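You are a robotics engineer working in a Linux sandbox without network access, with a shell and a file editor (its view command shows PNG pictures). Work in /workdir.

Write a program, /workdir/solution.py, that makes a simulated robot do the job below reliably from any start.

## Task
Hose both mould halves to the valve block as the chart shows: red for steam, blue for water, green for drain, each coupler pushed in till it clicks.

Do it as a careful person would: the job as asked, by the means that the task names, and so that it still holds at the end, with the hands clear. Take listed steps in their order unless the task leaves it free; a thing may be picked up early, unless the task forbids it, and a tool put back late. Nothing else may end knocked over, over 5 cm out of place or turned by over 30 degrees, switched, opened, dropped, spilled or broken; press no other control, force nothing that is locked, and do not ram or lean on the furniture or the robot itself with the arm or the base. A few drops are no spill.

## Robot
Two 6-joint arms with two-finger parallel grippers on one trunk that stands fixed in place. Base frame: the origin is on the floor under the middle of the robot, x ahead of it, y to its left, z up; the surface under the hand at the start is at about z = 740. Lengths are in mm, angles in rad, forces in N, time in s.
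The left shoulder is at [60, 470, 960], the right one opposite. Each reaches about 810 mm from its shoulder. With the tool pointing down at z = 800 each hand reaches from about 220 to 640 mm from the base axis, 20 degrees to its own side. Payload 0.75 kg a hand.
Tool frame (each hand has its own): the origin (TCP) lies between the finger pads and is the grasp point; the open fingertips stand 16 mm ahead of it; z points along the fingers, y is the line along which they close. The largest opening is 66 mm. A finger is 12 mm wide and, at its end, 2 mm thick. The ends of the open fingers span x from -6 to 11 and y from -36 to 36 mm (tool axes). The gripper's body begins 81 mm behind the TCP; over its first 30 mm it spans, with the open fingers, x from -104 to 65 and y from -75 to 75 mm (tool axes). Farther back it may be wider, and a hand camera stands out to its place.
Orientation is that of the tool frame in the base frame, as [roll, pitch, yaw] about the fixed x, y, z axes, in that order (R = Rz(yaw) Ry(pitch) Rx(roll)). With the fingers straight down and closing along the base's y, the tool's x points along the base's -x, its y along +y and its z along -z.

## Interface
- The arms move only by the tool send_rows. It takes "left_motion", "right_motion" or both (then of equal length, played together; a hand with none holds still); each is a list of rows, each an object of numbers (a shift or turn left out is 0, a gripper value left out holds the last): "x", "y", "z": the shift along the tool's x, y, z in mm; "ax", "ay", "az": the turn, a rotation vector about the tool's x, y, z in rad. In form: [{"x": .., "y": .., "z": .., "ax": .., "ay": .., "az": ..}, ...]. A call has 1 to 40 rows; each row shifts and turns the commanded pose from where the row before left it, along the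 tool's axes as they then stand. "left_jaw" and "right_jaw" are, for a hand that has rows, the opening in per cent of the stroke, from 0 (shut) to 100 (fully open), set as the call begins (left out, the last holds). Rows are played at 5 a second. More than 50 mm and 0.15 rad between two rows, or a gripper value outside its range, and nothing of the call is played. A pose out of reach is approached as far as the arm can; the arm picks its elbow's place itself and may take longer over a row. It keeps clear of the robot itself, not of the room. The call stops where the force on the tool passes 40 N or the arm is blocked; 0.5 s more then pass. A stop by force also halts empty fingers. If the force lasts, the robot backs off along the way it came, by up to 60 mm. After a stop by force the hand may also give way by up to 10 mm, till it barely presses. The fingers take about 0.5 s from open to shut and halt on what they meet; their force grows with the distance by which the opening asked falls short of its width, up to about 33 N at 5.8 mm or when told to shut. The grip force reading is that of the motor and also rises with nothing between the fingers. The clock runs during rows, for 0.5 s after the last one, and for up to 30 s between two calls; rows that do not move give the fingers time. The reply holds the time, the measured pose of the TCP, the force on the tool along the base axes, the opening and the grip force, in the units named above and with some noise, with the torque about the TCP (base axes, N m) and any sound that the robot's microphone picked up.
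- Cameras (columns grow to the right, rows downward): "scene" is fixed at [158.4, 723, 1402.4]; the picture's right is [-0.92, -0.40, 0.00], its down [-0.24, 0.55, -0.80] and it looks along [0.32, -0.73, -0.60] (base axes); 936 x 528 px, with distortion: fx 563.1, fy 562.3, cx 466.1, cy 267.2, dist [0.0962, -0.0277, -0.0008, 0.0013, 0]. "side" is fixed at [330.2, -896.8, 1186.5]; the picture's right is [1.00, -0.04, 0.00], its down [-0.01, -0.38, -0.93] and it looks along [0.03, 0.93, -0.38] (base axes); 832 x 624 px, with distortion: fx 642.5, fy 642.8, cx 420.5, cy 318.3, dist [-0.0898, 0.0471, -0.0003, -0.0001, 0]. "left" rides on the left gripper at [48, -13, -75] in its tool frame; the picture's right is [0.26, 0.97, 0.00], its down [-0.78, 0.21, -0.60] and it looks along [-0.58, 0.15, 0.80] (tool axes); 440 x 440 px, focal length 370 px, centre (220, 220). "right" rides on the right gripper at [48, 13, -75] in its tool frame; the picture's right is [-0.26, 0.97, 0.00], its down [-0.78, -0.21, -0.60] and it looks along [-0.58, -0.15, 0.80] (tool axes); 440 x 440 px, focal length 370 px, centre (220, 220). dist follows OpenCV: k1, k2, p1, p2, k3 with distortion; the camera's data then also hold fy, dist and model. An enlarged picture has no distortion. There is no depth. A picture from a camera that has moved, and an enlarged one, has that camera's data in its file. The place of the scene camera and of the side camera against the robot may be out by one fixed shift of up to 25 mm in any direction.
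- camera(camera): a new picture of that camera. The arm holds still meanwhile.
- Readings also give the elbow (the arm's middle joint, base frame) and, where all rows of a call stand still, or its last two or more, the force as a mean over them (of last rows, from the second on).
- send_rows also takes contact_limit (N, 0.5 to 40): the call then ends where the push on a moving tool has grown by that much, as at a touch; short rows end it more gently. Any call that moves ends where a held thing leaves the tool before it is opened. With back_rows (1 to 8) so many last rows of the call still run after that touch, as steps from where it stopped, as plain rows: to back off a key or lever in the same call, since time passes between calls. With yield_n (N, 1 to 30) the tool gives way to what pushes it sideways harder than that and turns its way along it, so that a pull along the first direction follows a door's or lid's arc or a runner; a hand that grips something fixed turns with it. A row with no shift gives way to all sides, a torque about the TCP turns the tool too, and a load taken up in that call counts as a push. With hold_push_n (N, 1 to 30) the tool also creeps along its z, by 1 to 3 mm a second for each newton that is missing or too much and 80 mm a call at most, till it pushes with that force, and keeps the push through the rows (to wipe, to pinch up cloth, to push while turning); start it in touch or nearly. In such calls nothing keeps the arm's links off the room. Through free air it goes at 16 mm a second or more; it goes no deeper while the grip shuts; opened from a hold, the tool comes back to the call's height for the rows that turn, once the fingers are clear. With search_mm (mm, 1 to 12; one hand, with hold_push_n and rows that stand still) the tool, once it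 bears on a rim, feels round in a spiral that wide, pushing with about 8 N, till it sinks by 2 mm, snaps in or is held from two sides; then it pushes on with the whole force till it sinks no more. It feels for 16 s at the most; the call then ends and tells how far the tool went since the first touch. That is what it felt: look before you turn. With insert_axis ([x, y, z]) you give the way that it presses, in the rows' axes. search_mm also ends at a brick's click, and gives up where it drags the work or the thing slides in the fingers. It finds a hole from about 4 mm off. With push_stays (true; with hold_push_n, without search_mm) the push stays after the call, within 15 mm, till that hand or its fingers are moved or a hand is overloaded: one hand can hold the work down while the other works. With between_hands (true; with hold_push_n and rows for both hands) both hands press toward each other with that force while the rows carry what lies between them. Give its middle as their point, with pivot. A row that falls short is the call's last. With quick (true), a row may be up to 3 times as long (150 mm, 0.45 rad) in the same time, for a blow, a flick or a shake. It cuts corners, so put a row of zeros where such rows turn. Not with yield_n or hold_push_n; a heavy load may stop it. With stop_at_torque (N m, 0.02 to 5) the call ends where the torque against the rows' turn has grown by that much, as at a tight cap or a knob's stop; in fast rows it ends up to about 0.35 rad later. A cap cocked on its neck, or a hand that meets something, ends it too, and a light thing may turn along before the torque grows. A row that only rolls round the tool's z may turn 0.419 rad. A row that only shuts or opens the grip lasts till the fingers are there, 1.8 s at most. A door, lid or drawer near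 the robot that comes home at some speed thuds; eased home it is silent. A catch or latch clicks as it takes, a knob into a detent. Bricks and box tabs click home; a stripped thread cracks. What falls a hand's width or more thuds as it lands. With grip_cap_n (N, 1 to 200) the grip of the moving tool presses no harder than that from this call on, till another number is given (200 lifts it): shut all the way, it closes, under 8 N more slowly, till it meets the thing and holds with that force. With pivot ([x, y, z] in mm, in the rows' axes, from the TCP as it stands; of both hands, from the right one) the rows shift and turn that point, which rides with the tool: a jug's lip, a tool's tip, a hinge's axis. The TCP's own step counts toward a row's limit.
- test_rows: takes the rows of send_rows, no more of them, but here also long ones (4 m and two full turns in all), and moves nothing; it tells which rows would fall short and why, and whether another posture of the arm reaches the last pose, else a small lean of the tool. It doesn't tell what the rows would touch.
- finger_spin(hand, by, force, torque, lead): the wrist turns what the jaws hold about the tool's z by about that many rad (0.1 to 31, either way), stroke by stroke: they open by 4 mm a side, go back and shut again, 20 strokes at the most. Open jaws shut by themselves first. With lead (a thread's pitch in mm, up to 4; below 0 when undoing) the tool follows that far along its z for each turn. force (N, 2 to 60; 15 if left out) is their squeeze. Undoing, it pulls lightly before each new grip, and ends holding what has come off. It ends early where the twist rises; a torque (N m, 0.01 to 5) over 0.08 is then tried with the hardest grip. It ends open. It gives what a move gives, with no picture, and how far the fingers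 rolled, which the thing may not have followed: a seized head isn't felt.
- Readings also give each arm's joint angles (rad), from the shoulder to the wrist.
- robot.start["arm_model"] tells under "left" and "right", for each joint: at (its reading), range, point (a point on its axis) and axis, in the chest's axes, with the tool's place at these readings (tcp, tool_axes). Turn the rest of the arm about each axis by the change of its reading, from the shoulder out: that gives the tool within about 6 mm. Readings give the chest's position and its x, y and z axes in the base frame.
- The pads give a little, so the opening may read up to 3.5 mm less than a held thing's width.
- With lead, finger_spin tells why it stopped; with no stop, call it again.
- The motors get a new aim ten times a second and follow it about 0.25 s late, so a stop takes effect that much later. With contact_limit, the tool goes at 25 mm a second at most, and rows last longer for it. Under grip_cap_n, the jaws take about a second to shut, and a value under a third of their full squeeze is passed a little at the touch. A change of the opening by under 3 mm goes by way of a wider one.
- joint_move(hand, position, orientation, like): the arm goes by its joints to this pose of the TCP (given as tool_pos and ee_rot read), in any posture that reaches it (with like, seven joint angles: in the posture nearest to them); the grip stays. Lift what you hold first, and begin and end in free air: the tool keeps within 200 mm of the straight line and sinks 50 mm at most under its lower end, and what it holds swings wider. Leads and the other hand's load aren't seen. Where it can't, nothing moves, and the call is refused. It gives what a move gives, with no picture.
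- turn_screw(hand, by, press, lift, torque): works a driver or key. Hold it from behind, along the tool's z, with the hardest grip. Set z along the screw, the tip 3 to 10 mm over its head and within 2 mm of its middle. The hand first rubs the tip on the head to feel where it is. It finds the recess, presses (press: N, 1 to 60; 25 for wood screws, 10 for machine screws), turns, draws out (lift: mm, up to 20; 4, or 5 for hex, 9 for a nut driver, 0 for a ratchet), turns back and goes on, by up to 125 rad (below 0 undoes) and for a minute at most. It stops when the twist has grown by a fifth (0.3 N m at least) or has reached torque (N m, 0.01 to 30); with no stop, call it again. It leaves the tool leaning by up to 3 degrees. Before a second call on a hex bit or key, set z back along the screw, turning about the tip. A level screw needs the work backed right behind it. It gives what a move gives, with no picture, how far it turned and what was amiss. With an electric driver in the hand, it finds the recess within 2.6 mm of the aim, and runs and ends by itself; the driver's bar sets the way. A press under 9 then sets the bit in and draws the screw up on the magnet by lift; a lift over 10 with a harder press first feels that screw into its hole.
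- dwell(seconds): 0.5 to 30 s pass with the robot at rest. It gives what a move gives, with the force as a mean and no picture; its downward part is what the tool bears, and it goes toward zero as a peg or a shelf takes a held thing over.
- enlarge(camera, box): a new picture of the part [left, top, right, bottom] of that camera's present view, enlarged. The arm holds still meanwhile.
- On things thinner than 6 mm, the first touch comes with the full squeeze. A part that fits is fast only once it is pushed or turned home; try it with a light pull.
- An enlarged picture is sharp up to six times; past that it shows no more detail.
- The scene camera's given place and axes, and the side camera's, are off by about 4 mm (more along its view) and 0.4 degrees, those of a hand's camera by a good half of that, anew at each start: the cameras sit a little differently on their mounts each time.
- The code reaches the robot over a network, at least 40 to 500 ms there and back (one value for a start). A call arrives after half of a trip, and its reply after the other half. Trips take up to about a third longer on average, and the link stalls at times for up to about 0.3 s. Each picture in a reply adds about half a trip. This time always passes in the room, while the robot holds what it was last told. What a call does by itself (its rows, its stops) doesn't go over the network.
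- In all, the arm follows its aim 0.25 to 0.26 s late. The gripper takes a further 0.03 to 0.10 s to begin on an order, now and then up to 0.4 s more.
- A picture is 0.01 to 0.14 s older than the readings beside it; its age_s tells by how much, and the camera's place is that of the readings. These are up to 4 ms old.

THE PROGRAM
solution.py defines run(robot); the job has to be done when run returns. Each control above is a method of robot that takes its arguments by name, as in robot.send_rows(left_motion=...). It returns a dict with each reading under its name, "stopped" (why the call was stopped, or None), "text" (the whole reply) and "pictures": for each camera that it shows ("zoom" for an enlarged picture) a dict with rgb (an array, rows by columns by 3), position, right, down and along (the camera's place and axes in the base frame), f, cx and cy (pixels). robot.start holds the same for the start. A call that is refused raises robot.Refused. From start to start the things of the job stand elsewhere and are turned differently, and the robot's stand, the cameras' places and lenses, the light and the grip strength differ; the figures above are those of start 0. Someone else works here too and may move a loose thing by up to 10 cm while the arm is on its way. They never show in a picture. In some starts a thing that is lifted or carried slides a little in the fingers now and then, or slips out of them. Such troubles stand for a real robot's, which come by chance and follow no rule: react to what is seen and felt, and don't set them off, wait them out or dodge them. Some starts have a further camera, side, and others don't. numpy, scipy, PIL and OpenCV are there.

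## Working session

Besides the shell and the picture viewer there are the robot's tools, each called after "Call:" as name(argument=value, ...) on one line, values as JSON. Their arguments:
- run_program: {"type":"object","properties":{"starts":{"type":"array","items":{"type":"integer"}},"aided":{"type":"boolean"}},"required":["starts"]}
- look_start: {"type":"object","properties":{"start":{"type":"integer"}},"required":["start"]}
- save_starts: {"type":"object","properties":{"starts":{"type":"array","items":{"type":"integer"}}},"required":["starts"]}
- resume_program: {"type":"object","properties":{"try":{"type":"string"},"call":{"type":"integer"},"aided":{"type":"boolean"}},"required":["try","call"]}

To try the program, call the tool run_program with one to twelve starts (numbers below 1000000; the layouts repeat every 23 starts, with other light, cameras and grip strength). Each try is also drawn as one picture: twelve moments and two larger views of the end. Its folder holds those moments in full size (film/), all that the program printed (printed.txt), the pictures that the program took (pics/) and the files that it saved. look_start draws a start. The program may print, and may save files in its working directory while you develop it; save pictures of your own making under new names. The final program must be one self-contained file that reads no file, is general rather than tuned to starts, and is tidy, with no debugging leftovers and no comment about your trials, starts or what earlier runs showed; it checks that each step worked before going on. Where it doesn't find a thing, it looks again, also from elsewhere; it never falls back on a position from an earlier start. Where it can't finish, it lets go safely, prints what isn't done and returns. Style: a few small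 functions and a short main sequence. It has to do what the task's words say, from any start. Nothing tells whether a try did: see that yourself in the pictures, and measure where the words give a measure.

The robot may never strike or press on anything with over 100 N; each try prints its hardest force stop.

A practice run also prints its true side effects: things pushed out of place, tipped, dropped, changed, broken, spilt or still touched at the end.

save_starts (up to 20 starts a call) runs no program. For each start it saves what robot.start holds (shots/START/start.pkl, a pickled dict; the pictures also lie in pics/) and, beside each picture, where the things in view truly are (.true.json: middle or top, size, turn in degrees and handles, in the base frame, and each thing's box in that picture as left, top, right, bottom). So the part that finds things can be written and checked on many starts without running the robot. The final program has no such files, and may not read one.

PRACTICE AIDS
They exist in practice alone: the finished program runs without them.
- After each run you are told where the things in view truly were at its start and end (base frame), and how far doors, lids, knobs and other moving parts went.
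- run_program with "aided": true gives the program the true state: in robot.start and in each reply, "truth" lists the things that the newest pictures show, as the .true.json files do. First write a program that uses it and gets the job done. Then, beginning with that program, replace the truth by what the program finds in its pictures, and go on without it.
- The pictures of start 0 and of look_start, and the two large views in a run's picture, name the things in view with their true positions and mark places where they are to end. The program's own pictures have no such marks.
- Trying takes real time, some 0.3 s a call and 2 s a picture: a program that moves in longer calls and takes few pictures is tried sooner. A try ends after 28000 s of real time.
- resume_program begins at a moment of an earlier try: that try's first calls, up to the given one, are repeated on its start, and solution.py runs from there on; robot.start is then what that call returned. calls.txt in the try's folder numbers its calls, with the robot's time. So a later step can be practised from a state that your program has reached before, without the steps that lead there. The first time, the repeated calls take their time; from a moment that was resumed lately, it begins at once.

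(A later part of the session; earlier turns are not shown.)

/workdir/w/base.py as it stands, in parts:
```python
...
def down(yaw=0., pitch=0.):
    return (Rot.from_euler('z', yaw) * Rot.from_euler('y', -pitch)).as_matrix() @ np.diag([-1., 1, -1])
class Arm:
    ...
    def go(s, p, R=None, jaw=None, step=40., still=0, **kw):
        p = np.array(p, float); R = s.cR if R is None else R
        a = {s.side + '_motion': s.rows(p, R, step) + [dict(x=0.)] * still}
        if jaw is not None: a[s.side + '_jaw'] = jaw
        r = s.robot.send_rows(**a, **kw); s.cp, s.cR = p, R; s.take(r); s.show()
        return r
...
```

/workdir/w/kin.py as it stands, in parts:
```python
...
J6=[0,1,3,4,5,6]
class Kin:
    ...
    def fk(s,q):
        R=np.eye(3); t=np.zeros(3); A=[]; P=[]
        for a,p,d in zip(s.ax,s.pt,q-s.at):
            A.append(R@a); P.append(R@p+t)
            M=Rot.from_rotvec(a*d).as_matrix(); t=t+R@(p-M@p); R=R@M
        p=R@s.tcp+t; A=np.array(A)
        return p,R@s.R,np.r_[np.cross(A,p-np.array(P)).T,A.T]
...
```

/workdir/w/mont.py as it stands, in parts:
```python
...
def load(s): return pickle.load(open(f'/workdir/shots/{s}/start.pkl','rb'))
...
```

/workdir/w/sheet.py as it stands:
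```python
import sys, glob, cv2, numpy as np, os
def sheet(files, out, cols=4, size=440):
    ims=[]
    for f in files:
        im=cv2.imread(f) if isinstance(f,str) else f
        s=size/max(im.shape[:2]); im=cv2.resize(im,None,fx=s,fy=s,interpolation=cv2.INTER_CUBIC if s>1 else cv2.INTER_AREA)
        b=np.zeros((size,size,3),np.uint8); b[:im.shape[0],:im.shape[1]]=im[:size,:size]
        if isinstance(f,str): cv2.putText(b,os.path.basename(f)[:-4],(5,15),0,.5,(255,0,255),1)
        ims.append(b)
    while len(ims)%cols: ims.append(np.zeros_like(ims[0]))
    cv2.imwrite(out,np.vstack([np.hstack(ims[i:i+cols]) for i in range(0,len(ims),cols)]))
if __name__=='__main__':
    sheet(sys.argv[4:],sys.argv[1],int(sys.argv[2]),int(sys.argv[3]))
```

View /workdir/w/a.jpg

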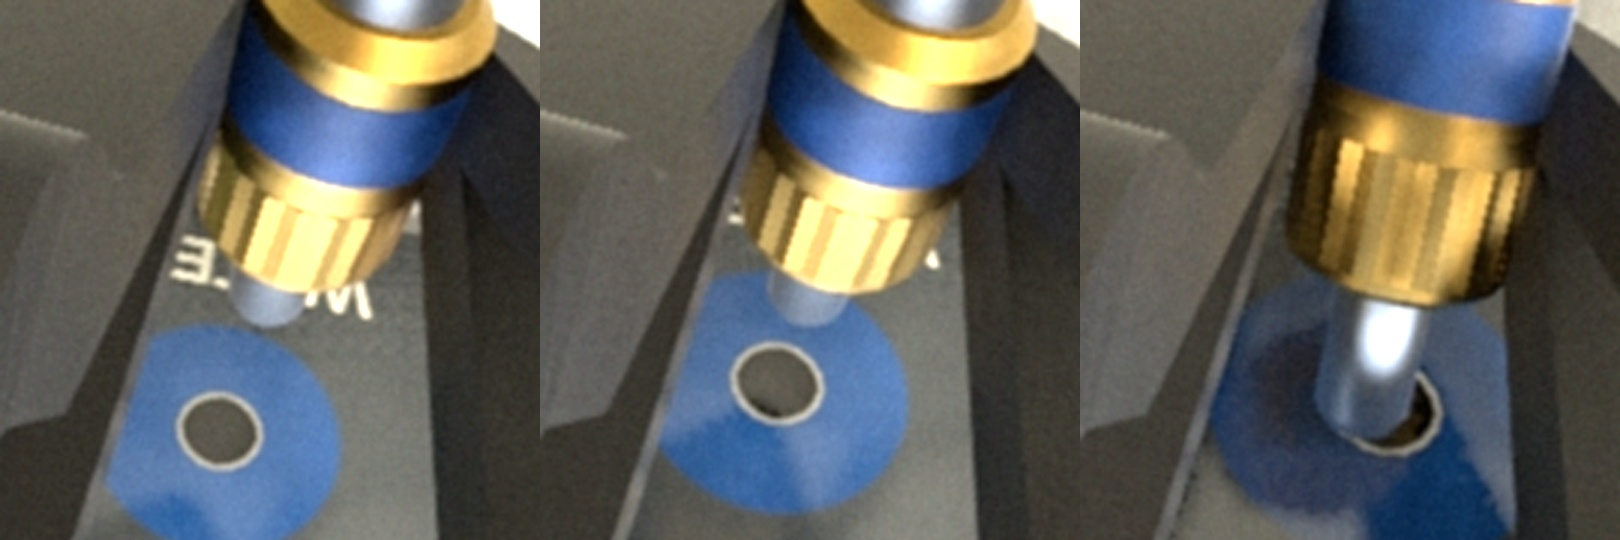

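```bash
cd /workdir; head -36 runs/007_start0/calls.txt | tail -16 | tr '\n' ';'; cat w/base.py w/vis.py > solution.py; cat >> solution.py <<'EOF'
import time
def run(robot):
    L = Arm(robot, 'left'); L.cp = np.array([489.9, 54.9, 784.25]); L.cR = down(0, .25)
    goal = np.array([488.39, 53.03, 783.87])
    log = []; T = [time.time()]
    def note(r):
        known = ('t:', 'left_', 'right_', 'chest', 'left joints', 'right joints')
        print('   ', [l for l in r['text'].split('\n') if not l.startswith(known)], [t['centre'] for t in r.get('truth', []) if t['name'] == 'blue coupler'][:1], round(time.time() - T[0], 1), 'off', L.p - goal); T[0] = time.time()
    r = L.go(L.cp, still=2, hold_push_n=20, search_mm=3, insert_axis=(L.cR.T @ [1, 0, 0]).tolist()); note(r); print(r.keys())
    log.append(robot.camera(camera='left'))
    log.append(robot.enlarge(camera='side', box=[420, 270, 560, 375]))
    pickle.dump(log, open('log.pkl', 'wb'))
EOF
```

```text
21 14.9 s send_rows;22 15.7 s send_rows;23 16.4 s send_rows;24 17.2 s send_rows;25 18.0 s send_rows;26 18.1 s camera;27 19.0 s send_rows;28 19.8 s send_rows;29 20.6 s send_rows;30 20.7 s camera;31 21.6 s send_rows;32 22.4 s send_rows;33 23.2 s send_rows;34 23.9 s send_rows;35 24.7 s send_rows;36 25.5 s send_rows;
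```

Call:
resume_program(try="007_start0", call=33, aided=true)

```text
start 0: the program ran to its end; ended at 27 s after 3 calls; force stops 1, the hardest at 40 N; side effects: hs a water feed coupler is still touched; picture: runs/008_start0/film.png
truly, at the start (base frame, mm): green hose middle [367.0, 251.0, 752.0]; green coupler middle [428.0, 351.0, 749.0], turned -47.0 degrees; green coupler middle [466.0, 316.0, 750.0], turned -40.0 degrees; red hose middle [320.0, 234.0, 749.0]; red coupler middle [438.0, 214.0, 750.0], turned -117.0 degrees; red coupler middle [409.0, 156.0, 749.0], turned -112.0 degrees; blue hose middle [317.0, -11.0, 745.0]; blue coupler middle [416.0, 57.0, 749.0], turned -73.0 degrees; blue coupler middle [437.0, -11.0, 749.0], turned -73.0 degrees; green hose middle [342.0, -106.0, 745.0]; green coupler middle [457.0, -70.0, 749.0], turned -90.0 degrees; green coupler middle [457.0, -142.0, 749.0], turned -90.0 degrees; blue hose middle [273.0, -248.0, 745.0]; blue coupler middle [369.0, -176.0, 749.0], turned -70.0 degrees; blue coupler middle [393.0, -244.0, 749.0], turned -70.0 degrees; red hose middle [362.0, -413.0, 745.0]
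truly, at the end (base frame, mm): green hose middle [367.0, 251.0, 752.0]; green coupler middle [428.0, 351.0, 749.0], turned -47.0 degrees; green coupler middle [466.0, 316.0, 750.0], turned -40.0 degrees; red hose middle [320.0, 234.0, 749.0]; red coupler middle [438.0, 214.0, 750.0], turned -117.0 degrees; red coupler middle [409.0, 156.0, 749.0], turned -112.0 degrees; blue hose middle [374.0, 27.0, 757.0]; blue coupler middle [500.0, 51.0, 778.0], turned -87.0 degrees; blue coupler middle [472.0, -38.0, 749.0], turned -101.0 degrees; green hose middle [342.0, -106.0, 745.0]; green coupler middle [457.0, -70.0, 749.0], turned -90.0 degrees; green coupler middle [457.0, -142.0, 749.0], turned -90.0 degrees; blue hose middle [273.0, -248.0, 745.0]; blue coupler middle [369.0, -176.0, 749.0], turned -70.0 degrees; blue coupler middle [393.0, -244.0, 749.0], turned -70.0 degrees; red hose middle [362.0, -413.0, 745.0]
left t 27.0 cmd [489.9   54.9  784.25] err [ 7.5  -2.6  -1.15] rot [ 1.58  3.31 -0.78] F [-2.6, 4.6, 0.6] w 16.5 32.6 stopped in row 3 (left hand): the force on the tool passed its limit at 40 N (the readings are from after the stop); the commanded pose is now the measured one [] None
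    ['the left tool went since the first touch: [8.1, 0.9, -0.6]', 'stops so far: 1, the hardest at 40 N', 'stopped in row 3 (left hand): the force on the tool passed its limit at 40 N (the readings are from after the stop); the commanded pose is now the measured one'] [[500.0, 51.0, 778.0]] 12.5 off [ 9.01 -0.73 -0.77]
dict_keys(['stopped', 'text', 't', 'left_tool_pos', 'left_ee_rot', 'left_force', 'left_mean force', 'left_moment', 'left_width', 'left_gripper_force', 'left_joint angles', 'left_elbow', 'right_tool_pos', 'right_ee_rot', 'right_force', 'right_mean force', 'right_moment', 'right_width', 'right_gripper_force', 'right_joint angles', 'right_elbow', "left joints allow a turn about the tool's z of", 'the left tool went since the first touch', 'chest position', 'chest axes', 'stops so far', 'stopped in row 3 (left hand)', 'truth', 'pictures'])
```

```bash
cd /workdir; cat runs/008_start0/printed.txt | cut -c1-1200 ; python3 w/sheet.py w/a.jpg 2 600 $(ls runs/008_start0/pics/*.png | tail -2)
```

```text
left t 27.0 cmd [489.9   54.9  784.25] err [ 7.5  -2.6  -1.15] rot [ 1.58  3.31 -0.78] F [-2.6, 4.6, 0.6] w 16.5 32.6 stopped in row 3 (left hand): the force on the tool passed its limit at 40 N (the readings are from after the stop); the commanded pose is now the measured one [] None
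    ['the left tool went since the first touch: [8.1, 0.9, -0.6]', 'stops so far: 1, the hardest at 40 N', 'stopped in row 3 (left hand): the force on the tool passed its limit at 40 N (the readings are from after the stop); the commanded pose is now the measured one'] [[500.0, 51.0, 778.0]] 12.5 off [ 9.01 -0.73 -0.77]
dict_keys(['stopped', 'text', 't', 'left_tool_pos', 'left_ee_rot', 'left_force', 'left_mean force', 'left_moment', 'left_width', 'left_gripper_force', 'left_joint angles', 'left_elbow', 'right_tool_pos', 'right_ee_rot', 'right_force', 'right_mean force', 'right_moment', 'right_width', 'right_gripper_force', 'right_joint angles', 'right_elbow', "left joints allow a turn about the tool's z of", 'the left tool went since the first touch', 'chest position', 'chest axes', 'stops so far', 'stopped in row 3 (left hand)', 'truth', 'pictures'])
```

View /workdir/w/a.jpg

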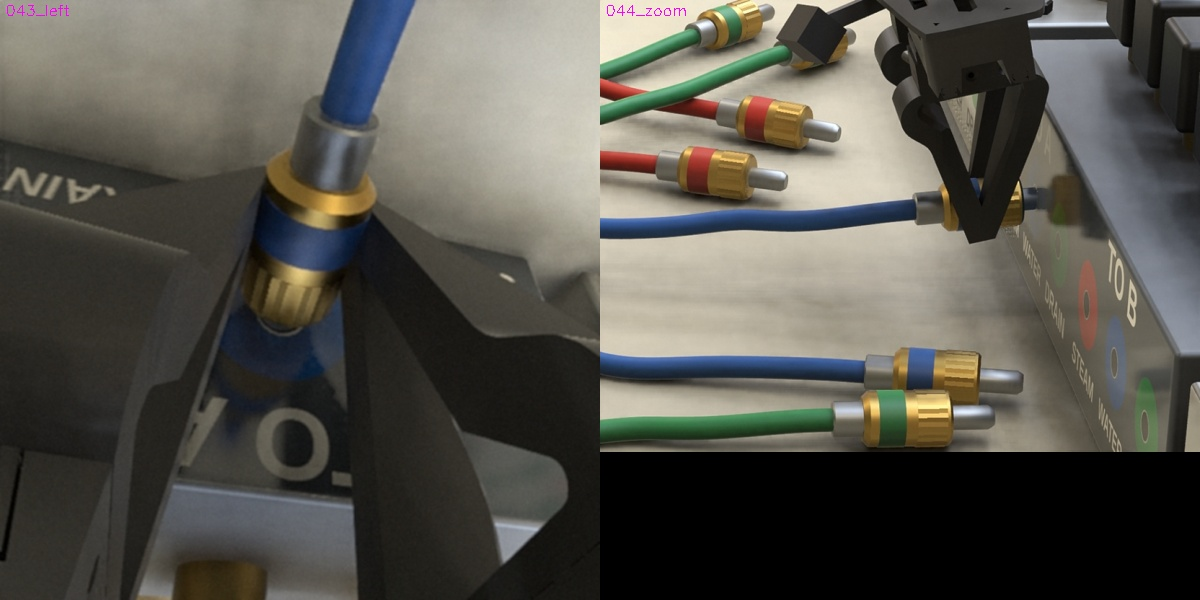

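```bash
cd /workdir; cat > w/e8.py <<'EOF'
import re, sys, pickle; sys.path.insert(0,'w')
from kin import *; from base import down
np.set_printoptions(precision=2, suppress=True, linewidth=200)
K=Kin(pickle.load(open('shots/0/start.pkl','rb'))['arm_model']['left'])
def ik(p,R,q):
    for i in range(20):
        pk,Rk,J=K.fk(q); q=q+np.linalg.solve(J,np.r_[p-pk,Rot.from_matrix(R@Rk.T).as_rotvec()])
    return q
q0=np.array([.951,.873,1.246,-.291,.955,1.412])
for run,(a,b) in (('006',(23,33)),('007',(22,31.5))):
    print(run)
    for l in open(f'runs/{run}_start0/printed.txt'):
        m=re.match(r'left t (\S+) cmd \[(.*?)\] err \[(.*?)\] rot \[(.*?)\] F \[(.*?)\]',l)
        if m and a<float(m[1])<b:
            c,e,r=[np.array(m[i].split(),float) for i in (2,3,4)]; F=np.array(m[5].split(','),float)
            R=down(0,.25); qc=ik(c,R,q0); q=ik(c+e,Rot.from_rotvec(np.radians(r)).as_matrix()@R,q0); J=K.fk(q)[2]
            print(m[1],'e',((qc-q)*1e3).round(1),'\ttau',-J[:3].T@F/1000,'F',F)
print(J)
EOF
python3 w/e8.py
```

```text
006
23.1 e [-5.6  3.7 -6.9 -5.4  0.  -2. ] 	tau [ 0.25 -1.59 -3.93 -0.21 -2.92 -0.  ] F [-10.4  11.    1.5]
23.9 e [-6.   2.6 -4.3 -5.5 -1.5 -2.1] 	tau [ 0.35 -1.78 -3.94 -0.18 -2.88 -0.  ] F [-10.1  10.9   1.1]
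24.7 e [-7.6 -0.1 -1.  -5.3 -2.3 -3.7] 	tau [-0.01 -2.39 -4.23 -0.32 -2.91 -0.  ] F [-10.6  10.5   0.1]
25.6 e [-8.4 -1.1  1.  -4.8 -5.8 -4.4] 	tau [ 0.9  -2.17 -4.24 -0.04 -3.09 -0.  ] F [-10.1  12.1   0.7]
26.5 e [-11.1  -0.3  -0.6  -9.4  -9.2  -0.3] 	tau [ 0.05 -2.02 -4.58 -0.3  -3.5  -0.  ] F [-12.8  12.8   1.6]
27.3 e [-13.9  -2.7   2.2 -15.2 -14.4   0.2] 	tau [-0.47 -2.29 -5.19 -0.48 -4.   -0.  ] F [-15.3  14.1   1.9]
28.1 e [-17.6   0.   -3.4 -14.7 -16.6  -0.2] 	tau [-1.24 -2.12 -5.21 -0.71 -4.12 -0.  ] F [-16.8  13.8   2.4]
29.0 e [-20.3  -1.   -5.  -19.  -15.3   0.3] 	tau [-1.65 -2.47 -5.65 -0.85 -4.43 -0.  ] F [-18.4  14.5   2.3]
29.8 e [-24.2   5.3 -19.  -18.7  -8.6  -3. ] 	tau [-1.4  -2.18 -5.62 -0.77 -4.56 -0.  ] F [-18.6  15.3   3. ]
30.5 e [-29.1  -4.1  -4.4 -22.3 -20.9  -2.7] 	tau [-2.48 -3.   -6.34 -1.14 -5.   -0.  ] F [-21.4  15.7   2.3]
31.4 e [-25.2 -17.1  20.8 -25.8 -31.9   5.6] 	tau [-3.05  0.87  0.42 -0.87  0.06  0.  ] F [-3.9 -3.2  1.5]
32.2 e [-22.6 -27.3  17.7 -19.  -12.8  10.3] 	tau [-2.04  1.16  3.51 -0.39  3.04  0.  ] F [  8.5 -13.3  -2.6]
007
22.4 e [ -6.6   5.  -10.5  -4.    2.3  -5.8] 	tau [ 0.36 -1.9  -4.17 -0.2  -2.94 -0.  ] F [-10.4  11.1   1.3]
23.2 e [-5.1  3.1 -5.2 -4.6 -0.8 -3.5] 	tau [-0.23 -1.86 -4.18 -0.37 -3.01 -0.  ] F [-11.5  10.7   1.5]
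23.9 e [-6.3  1.4 -2.3 -4.8 -1.8 -2.5] 	tau [-0.1  -1.34 -3.89 -0.3  -3.   -0.  ] F [-11.4  10.9   2.4]
24.7 e [-9.9  1.  -1.5 -5.6 -7.9 -5.5] 	tau [-0.54 -1.39 -4.47 -0.46 -3.56 -0.  ] F [-14.1  12.5   3.2]
25.5 e [-13.1   1.5  -3.1  -8.1 -15.1  -8.6] 	tau [-0.21 -0.85 -5.   -0.38 -4.37 -0.  ] F [-16.8  15.9   5.4]
26.3 e [-16.    1.7  -6.3 -10.4 -20.5  -8.2] 	tau [-0.53 -1.94 -6.1  -0.55 -4.97 -0.  ] F [-19.3  17.6   4.5]
27.1 e [-19.8  -0.6  -7.7 -10.2 -24.4 -11.6] 	tau [-0.35 -2.75 -6.9  -0.56 -5.45 -0.  ] F [-20.7  19.4   3.9]
27.9 e [-22.   -2.5  -9.8 -12.8 -28.1 -11.3] 	tau [-1.34 -2.75 -7.27 -0.87 -5.88 -0.  ] F [-23.6  19.9   4.7]
28.7 e [-23.2  -4.4 -11.2 -14.6 -28.5  -8.4] 	tau [-1.39 -3.74 -7.85 -0.93 -6.09 -0.  ] F [-24.3  20.4   3.4]
29.5 e [-25.   -0.2 -25.5 -16.5 -20.1 -11.1] 	tau [-1.07 -3.88 -8.04 -0.83 -6.25 -0.  ] F [-24.5  21.3   3.5]
30.2 e [-27.1  -4.8 -22.7 -16.7 -27.1 -12.5] 	tau [-1.79 -4.91 -8.81 -1.11 -6.66 -0.  ] F [-26.8  21.8   2.5]
31.0 e [-28.3 -10.  -17.3 -20.  -34.1 -11.3] 	tau [-1.29 -5.47 -9.77 -1.   -7.57 -0.  ] F [-29.5  25.5   3.1]
[[-420.3  -129.15 -188.75 -139.47 -125.81    0.02]
 [-435.5   138.54  202.47 -118.2   153.78    0.04]
 [  -0.   -604.39 -311.27  -30.83  -20.62    0.  ]
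 [   0.      0.73    0.73   -0.66    0.75   -0.19]
 [   0.      0.68    0.68    0.7     0.64   -0.03]
 [  -1.      0.      0.      0.27    0.17    0.98]]
```

```bash
cd /workdir; python3 - <<'EOF'
import pickle
m=pickle.load(open('/workdir/shots/0/start.pkl','rb'))['arm_model']['left']
open('/workdir/w/m0.py','w').write('M0='+repr(m)+'\n')
EOF
sed '/^if __name__/,$d' w/kin.py > w/kin0.py
cat w/kin0.py w/base.py w/vis.py w/m0.py > solution.py; cat >> solution.py <<'EOF'
def run(robot):
    L = Arm(robot, 'left'); K = Kin(M0)
    goal = np.array([488.39, 53.03, 783.87])
    log = []
    def note(r):
        known = ('t:', 'left_', 'right_', 'chest', 'left joints', 'right joints', 'stops so')
        print('   ', [l for l in r['text'].split('\n') if not l.startswith(known)], [(t['centre'], t['yaw'], t['tilt']) for t in r.get('truth', []) if t['name'] == 'blue coupler'][:1], 'off', L.p - goal, 'ori', np.degrees(Rot.from_matrix(L.R @ down(0, .25).T).as_rotvec()), r['left_moment'])
    J = K.fk(np.array(robot.start['left_joint angles'])[J6])[2]
    C = J @ (J[:3].T @ np.array([1e-3, 0, 0]) / np.array([100, 350, 390, 50, 140, 10]))
    print(C)
    for F in range(0, 40, 3):
        r = L.go(np.array([497.4 + 4, 53. + 2, 784.]) + C[:3] * F, Rot.from_rotvec(C[3:] * F).as_matrix() @ down(0, .25)); note(r)
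        if 'click' in r['text'] or r['stopped']: break
    log.append(robot.camera(camera='left'))
    log.append(robot.enlarge(camera='side', box=[420, 270, 560, 375]))
    pickle.dump(log, open('log.pkl', 'wb'))
EOF
tail -4 runs/008_start0/calls.txt
```

```text
33 23.2 s send_rows
34 27.0 s send_rows
35 27.1 s camera
36 27.2 s enlarge
```

Call:
resume_program(try="008_start0", call=34, aided=true)

```text
start 0: the program ran to its end; ended at 35 s after 11 calls; force stops 2, the hardest at 40 N; side effects: hs a water feed coupler is still touched; picture: runs/009_start0/film.png
truly, at the start (base frame, mm): green hose middle [367.0, 251.0, 752.0]; green coupler middle [428.0, 351.0, 749.0], turned -47.0 degrees; green coupler middle [466.0, 316.0, 750.0], turned -40.0 degrees; red hose middle [320.0, 234.0, 749.0]; red coupler middle [438.0, 214.0, 750.0], turned -117.0 degrees; red coupler middle [409.0, 156.0, 749.0], turned -112.0 degrees; blue hose middle [317.0, -11.0, 745.0]; blue coupler middle [416.0, 57.0, 749.0], turned -73.0 degrees; blue coupler middle [437.0, -11.0, 749.0], turned -73.0 degrees; green hose middle [342.0, -106.0, 745.0]; green coupler middle [457.0, -70.0, 749.0], turned -90.0 degrees; green coupler middle [457.0, -142.0, 749.0], turned -90.0 degrees; blue hose middle [273.0, -248.0, 745.0]; blue coupler middle [369.0, -176.0, 749.0], turned -70.0 degrees; blue coupler middle [393.0, -244.0, 749.0], turned -70.0 degrees; red hose middle [362.0, -413.0, 745.0]
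truly, at the end (base frame, mm): green hose middle [367.0, 251.0, 752.0]; green coupler middle [428.0, 351.0, 749.0], turned -47.0 degrees; green coupler middle [466.0, 316.0, 750.0], turned -40.0 degrees; red hose middle [320.0, 234.0, 749.0]; red coupler middle [438.0, 214.0, 750.0], turned -117.0 degrees; red coupler middle [409.0, 156.0, 749.0], turned -112.0 degrees; blue hose middle [374.0, 27.0, 755.0]; blue coupler middle [501.0, 51.0, 777.0], turned -86.0 degrees; blue coupler middle [472.0, -38.0, 749.0], turned -101.0 degrees; green hose middle [342.0, -106.0, 745.0]; green coupler middle [457.0, -70.0, 749.0], turned -90.0 degrees; green coupler middle [457.0, -142.0, 749.0], turned -90.0 degrees; blue hose middle [273.0, -248.0, 745.0]; blue coupler middle [369.0, -176.0, 749.0], turned -70.0 degrees; blue coupler middle [393.0, -244.0, 749.0], turned -70.0 degrees; red hose middle [362.0, -413.0, 745.0]
501.4  55.  784. ] err [-3.8 -2.2 -2.2] rot [ 0.26  0.63 -0.26] F [6.6, -9.2, 2.1] w 16.5 32.4 None [] None
    [] [([501.0, 51.0, 777.0], -86.0, 97)] off [ 9.21 -0.23 -2.07] ori [ 0.26  0.63 -0.26] [0.08, 0.25, -0.01]
left t 28.7 cmd [508.52  60.65 785.39] err [-11.02  -7.75  -3.49] rot [ 0.1   0.99 -0.84] F [-10.0, 7.7, -0.5] w 16.4 32.6 None [] None
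    [] [([501.0, 51.0, 777.0], -86.0, 96)] off [ 9.11 -0.13 -1.97] ori [ 0.2   0.46 -0.27] [0.04, 0.17, 0.02]
left t 29.5 cmd [515.65  66.3  786.77] err [-18.05 -13.4   -4.87] rot [ 0.    1.53 -1.3 ] F [-14.2, 8.9, 0.8] w 16.4 32.7 None [] None
    [] [([501.0, 51.0, 777.0], -86.0, 96)] off [ 9.21 -0.13 -1.97] ori [ 0.2   0.46 -0.16] [-0.19, 0.04, -0.05]
left t 30.3 cmd [522.77  71.96 788.16] err [-25.17 -18.96  -6.26] rot [-0.1   2.07 -1.87] F [-18.1, 9.8, 0.4] w 16.4 33.1 None [] None
    [] [([501.0, 51.0, 777.0], -86.0, 96)] off [ 9.21 -0.03 -1.97] ori [ 0.2   0.46 -0.16] [-0.25, 0.14, 0.0]
left t 31.1 cmd [529.89  77.61 789.55] err [-32.19 -24.61  -7.65] rot [ 0.07  2.78 -2.36] F [-24.3, 15.6, 1.2] w 16.4 33.1 None [] None
    [] [([501.0, 51.0, 777.0], -86.0, 96)] off [ 9.31 -0.03 -1.97] ori [ 0.48  0.63 -0.09] [-0.27, 0.07, 0.01]
left t 31.9 cmd [537.02  83.26 790.94] err [-39.22 -30.26  -9.04] rot [ 0.09  3.09 -2.79] F [-10.7, -2.7, 1.0] w 16.4 32.7 None [] None
    [] [([501.0, 51.0, 778.0], -86.0, 96)] off [ 9.41 -0.03 -1.97] ori [0.59 0.4  0.06] [0.01, 0.51, 0.08]
left t 32.6 cmd [544.14  88.91 792.32] err [-46.14 -36.01 -10.62] rot [ 0.1   3.52 -3.44] F [-9.9, -7.3, 3.8] w 16.4 32.7 None [] None
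    [] [([501.0, 51.0, 777.0], -86.0, 96)] off [ 9.61 -0.13 -2.17] ori [ 0.7   0.29 -0.03] [0.1, 0.45, 0.16]
left t 33.4 cmd [551.27  94.57 793.71] err [-53.17 -41.77 -12.31] rot [-0.05  4.   -4.02] F [-15.5, -2.8, 3.1] w 16.4 33.2 None [] None
    [] [([501.0, 51.0, 777.0], -86.0, 96)] off [ 9.71 -0.23 -2.47] ori [ 0.64  0.23 -0.04] [0.03, 0.49, 0.23]
left t 34.7 cmd [558.39 100.22 795.1 ] err [-58.89 -47.42 -13.2 ] rot [ 0.2   4.26 -4.78] F [-2.0, 3.3, 1.5] w 16.4 33.0 stopped in row 1 (left hand): the force on the tool passed its limit at 40 N (the readings are from after the stop); the commanded pose is now the measured one [] None
    ['stopped in row 1 (left hand): the force on the tool passed its limit at 40 N (the readings are from after the stop); the commanded pose is now the measured one'] [([501.0, 51.0, 777.0], -86.0, 96)] off [11.11 -0.23 -1.97] ori [ 0.98 -0.06 -0.24] [-0.11, -0.03, -0.05]
```

```bash
cd /workdir; cat runs/009_start0/printed.txt | cut -c1-400 | sed 's/None \[\] None//; s/^left //' | tr '\n' '~' | sed 's/~    /  /g' | tr '~' '\n' | tr -s ' ' 
```

```text
[ 2.37 1.88 0.46 0. -0. 0. ]
t 27.8 cmd [501.4 55. 784. ] err [-3.8 -2.2 -2.2] rot [ 0.26 0.63 -0.26] F [6.6, -9.2, 2.1] w 16.5 32.4 [] [([501.0, 51.0, 777.0], -86.0, 97)] off [ 9.21 -0.23 -2.07] ori [ 0.26 0.63 -0.26] [0.08, 0.25, -0.01]
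t 28.7 cmd [508.52 60.65 785.39] err [-11.02 -7.75 -3.49] rot [ 0.1 0.99 -0.84] F [-10.0, 7.7, -0.5] w 16.4 32.6 [] [([501.0, 51.0, 777.0], -86.0, 96)] off [ 9.11 -0.13 -1.97] ori [ 0.2 0.46 -0.27] [0.04, 0.17, 0.02]
t 29.5 cmd [515.65 66.3 786.77] err [-18.05 -13.4 -4.87] rot [ 0. 1.53 -1.3 ] F [-14.2, 8.9, 0.8] w 16.4 32.7 [] [([501.0, 51.0, 777.0], -86.0, 96)] off [ 9.21 -0.13 -1.97] ori [ 0.2 0.46 -0.16] [-0.19, 0.04, -0.05]
t 30.3 cmd [522.77 71.96 788.16] err [-25.17 -18.96 -6.26] rot [-0.1 2.07 -1.87] F [-18.1, 9.8, 0.4] w 16.4 33.1 [] [([501.0, 51.0, 777.0], -86.0, 96)] off [ 9.21 -0.03 -1.97] ori [ 0.2 0.46 -0.16] [-0.25, 0.14, 0.0]
t 31.1 cmd [529.89 77.61 789.55] err [-32.19 -24.61 -7.65] rot [ 0.07 2.78 -2.36] F [-24.3, 15.6, 1.2] w 16.4 33.1 [] [([501.0, 51.0, 777.0], -86.0, 96)] off [ 9.31 -0.03 -1.97] ori [ 0.48 0.63 -0.09] [-0.27, 0.07, 0.01]
t 31.9 cmd [537.02 83.26 790.94] err [-39.22 -30.26 -9.04] rot [ 0.09 3.09 -2.79] F [-10.7, -2.7, 1.0] w 16.4 32.7 [] [([501.0, 51.0, 778.0], -86.0, 96)] off [ 9.41 -0.03 -1.97] ori [0.59 0.4 0.06] [0.01, 0.51, 0.08]
t 32.6 cmd [544.14 88.91 792.32] err [-46.14 -36.01 -10.62] rot [ 0.1 3.52 -3.44] F [-9.9, -7.3, 3.8] w 16.4 32.7 [] [([501.0, 51.0, 777.0], -86.0, 96)] off [ 9.61 -0.13 -2.17] ori [ 0.7 0.29 -0.03] [0.1, 0.45, 0.16]
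t 33.4 cmd [551.27 94.57 793.71] err [-53.17 -41.77 -12.31] rot [-0.05 4. -4.02] F [-15.5, -2.8, 3.1] w 16.4 33.2 [] [([501.0, 51.0, 777.0], -86.0, 96)] off [ 9.71 -0.23 -2.47] ori [ 0.64 0.23 -0.04] [0.03, 0.49, 0.23]
t 34.7 cmd [558.39 100.22 795.1 ] err [-58.89 -47.42 -13.2 ] rot [ 0.2 4.26 -4.78] F [-2.0, 3.3, 1.5] w 16.4 33.0 stopped in row 1 (left hand): the force on the tool passed its limit at 40 N (the readings are from after the stop); the commanded pose is now the measured one [] None ['stopped in row 1 (left hand): the force on the tool passed its limit at 40 N (the readings are from after the stop); the commanded pose is now the measured one'] [([501.0, 51.0, 777.0], -86.0, 96)] off [11.11 -0.23 -1.97] ori [ 0.98 -0.06 -0.24] [-0.11, -0.03, -0.05]
```

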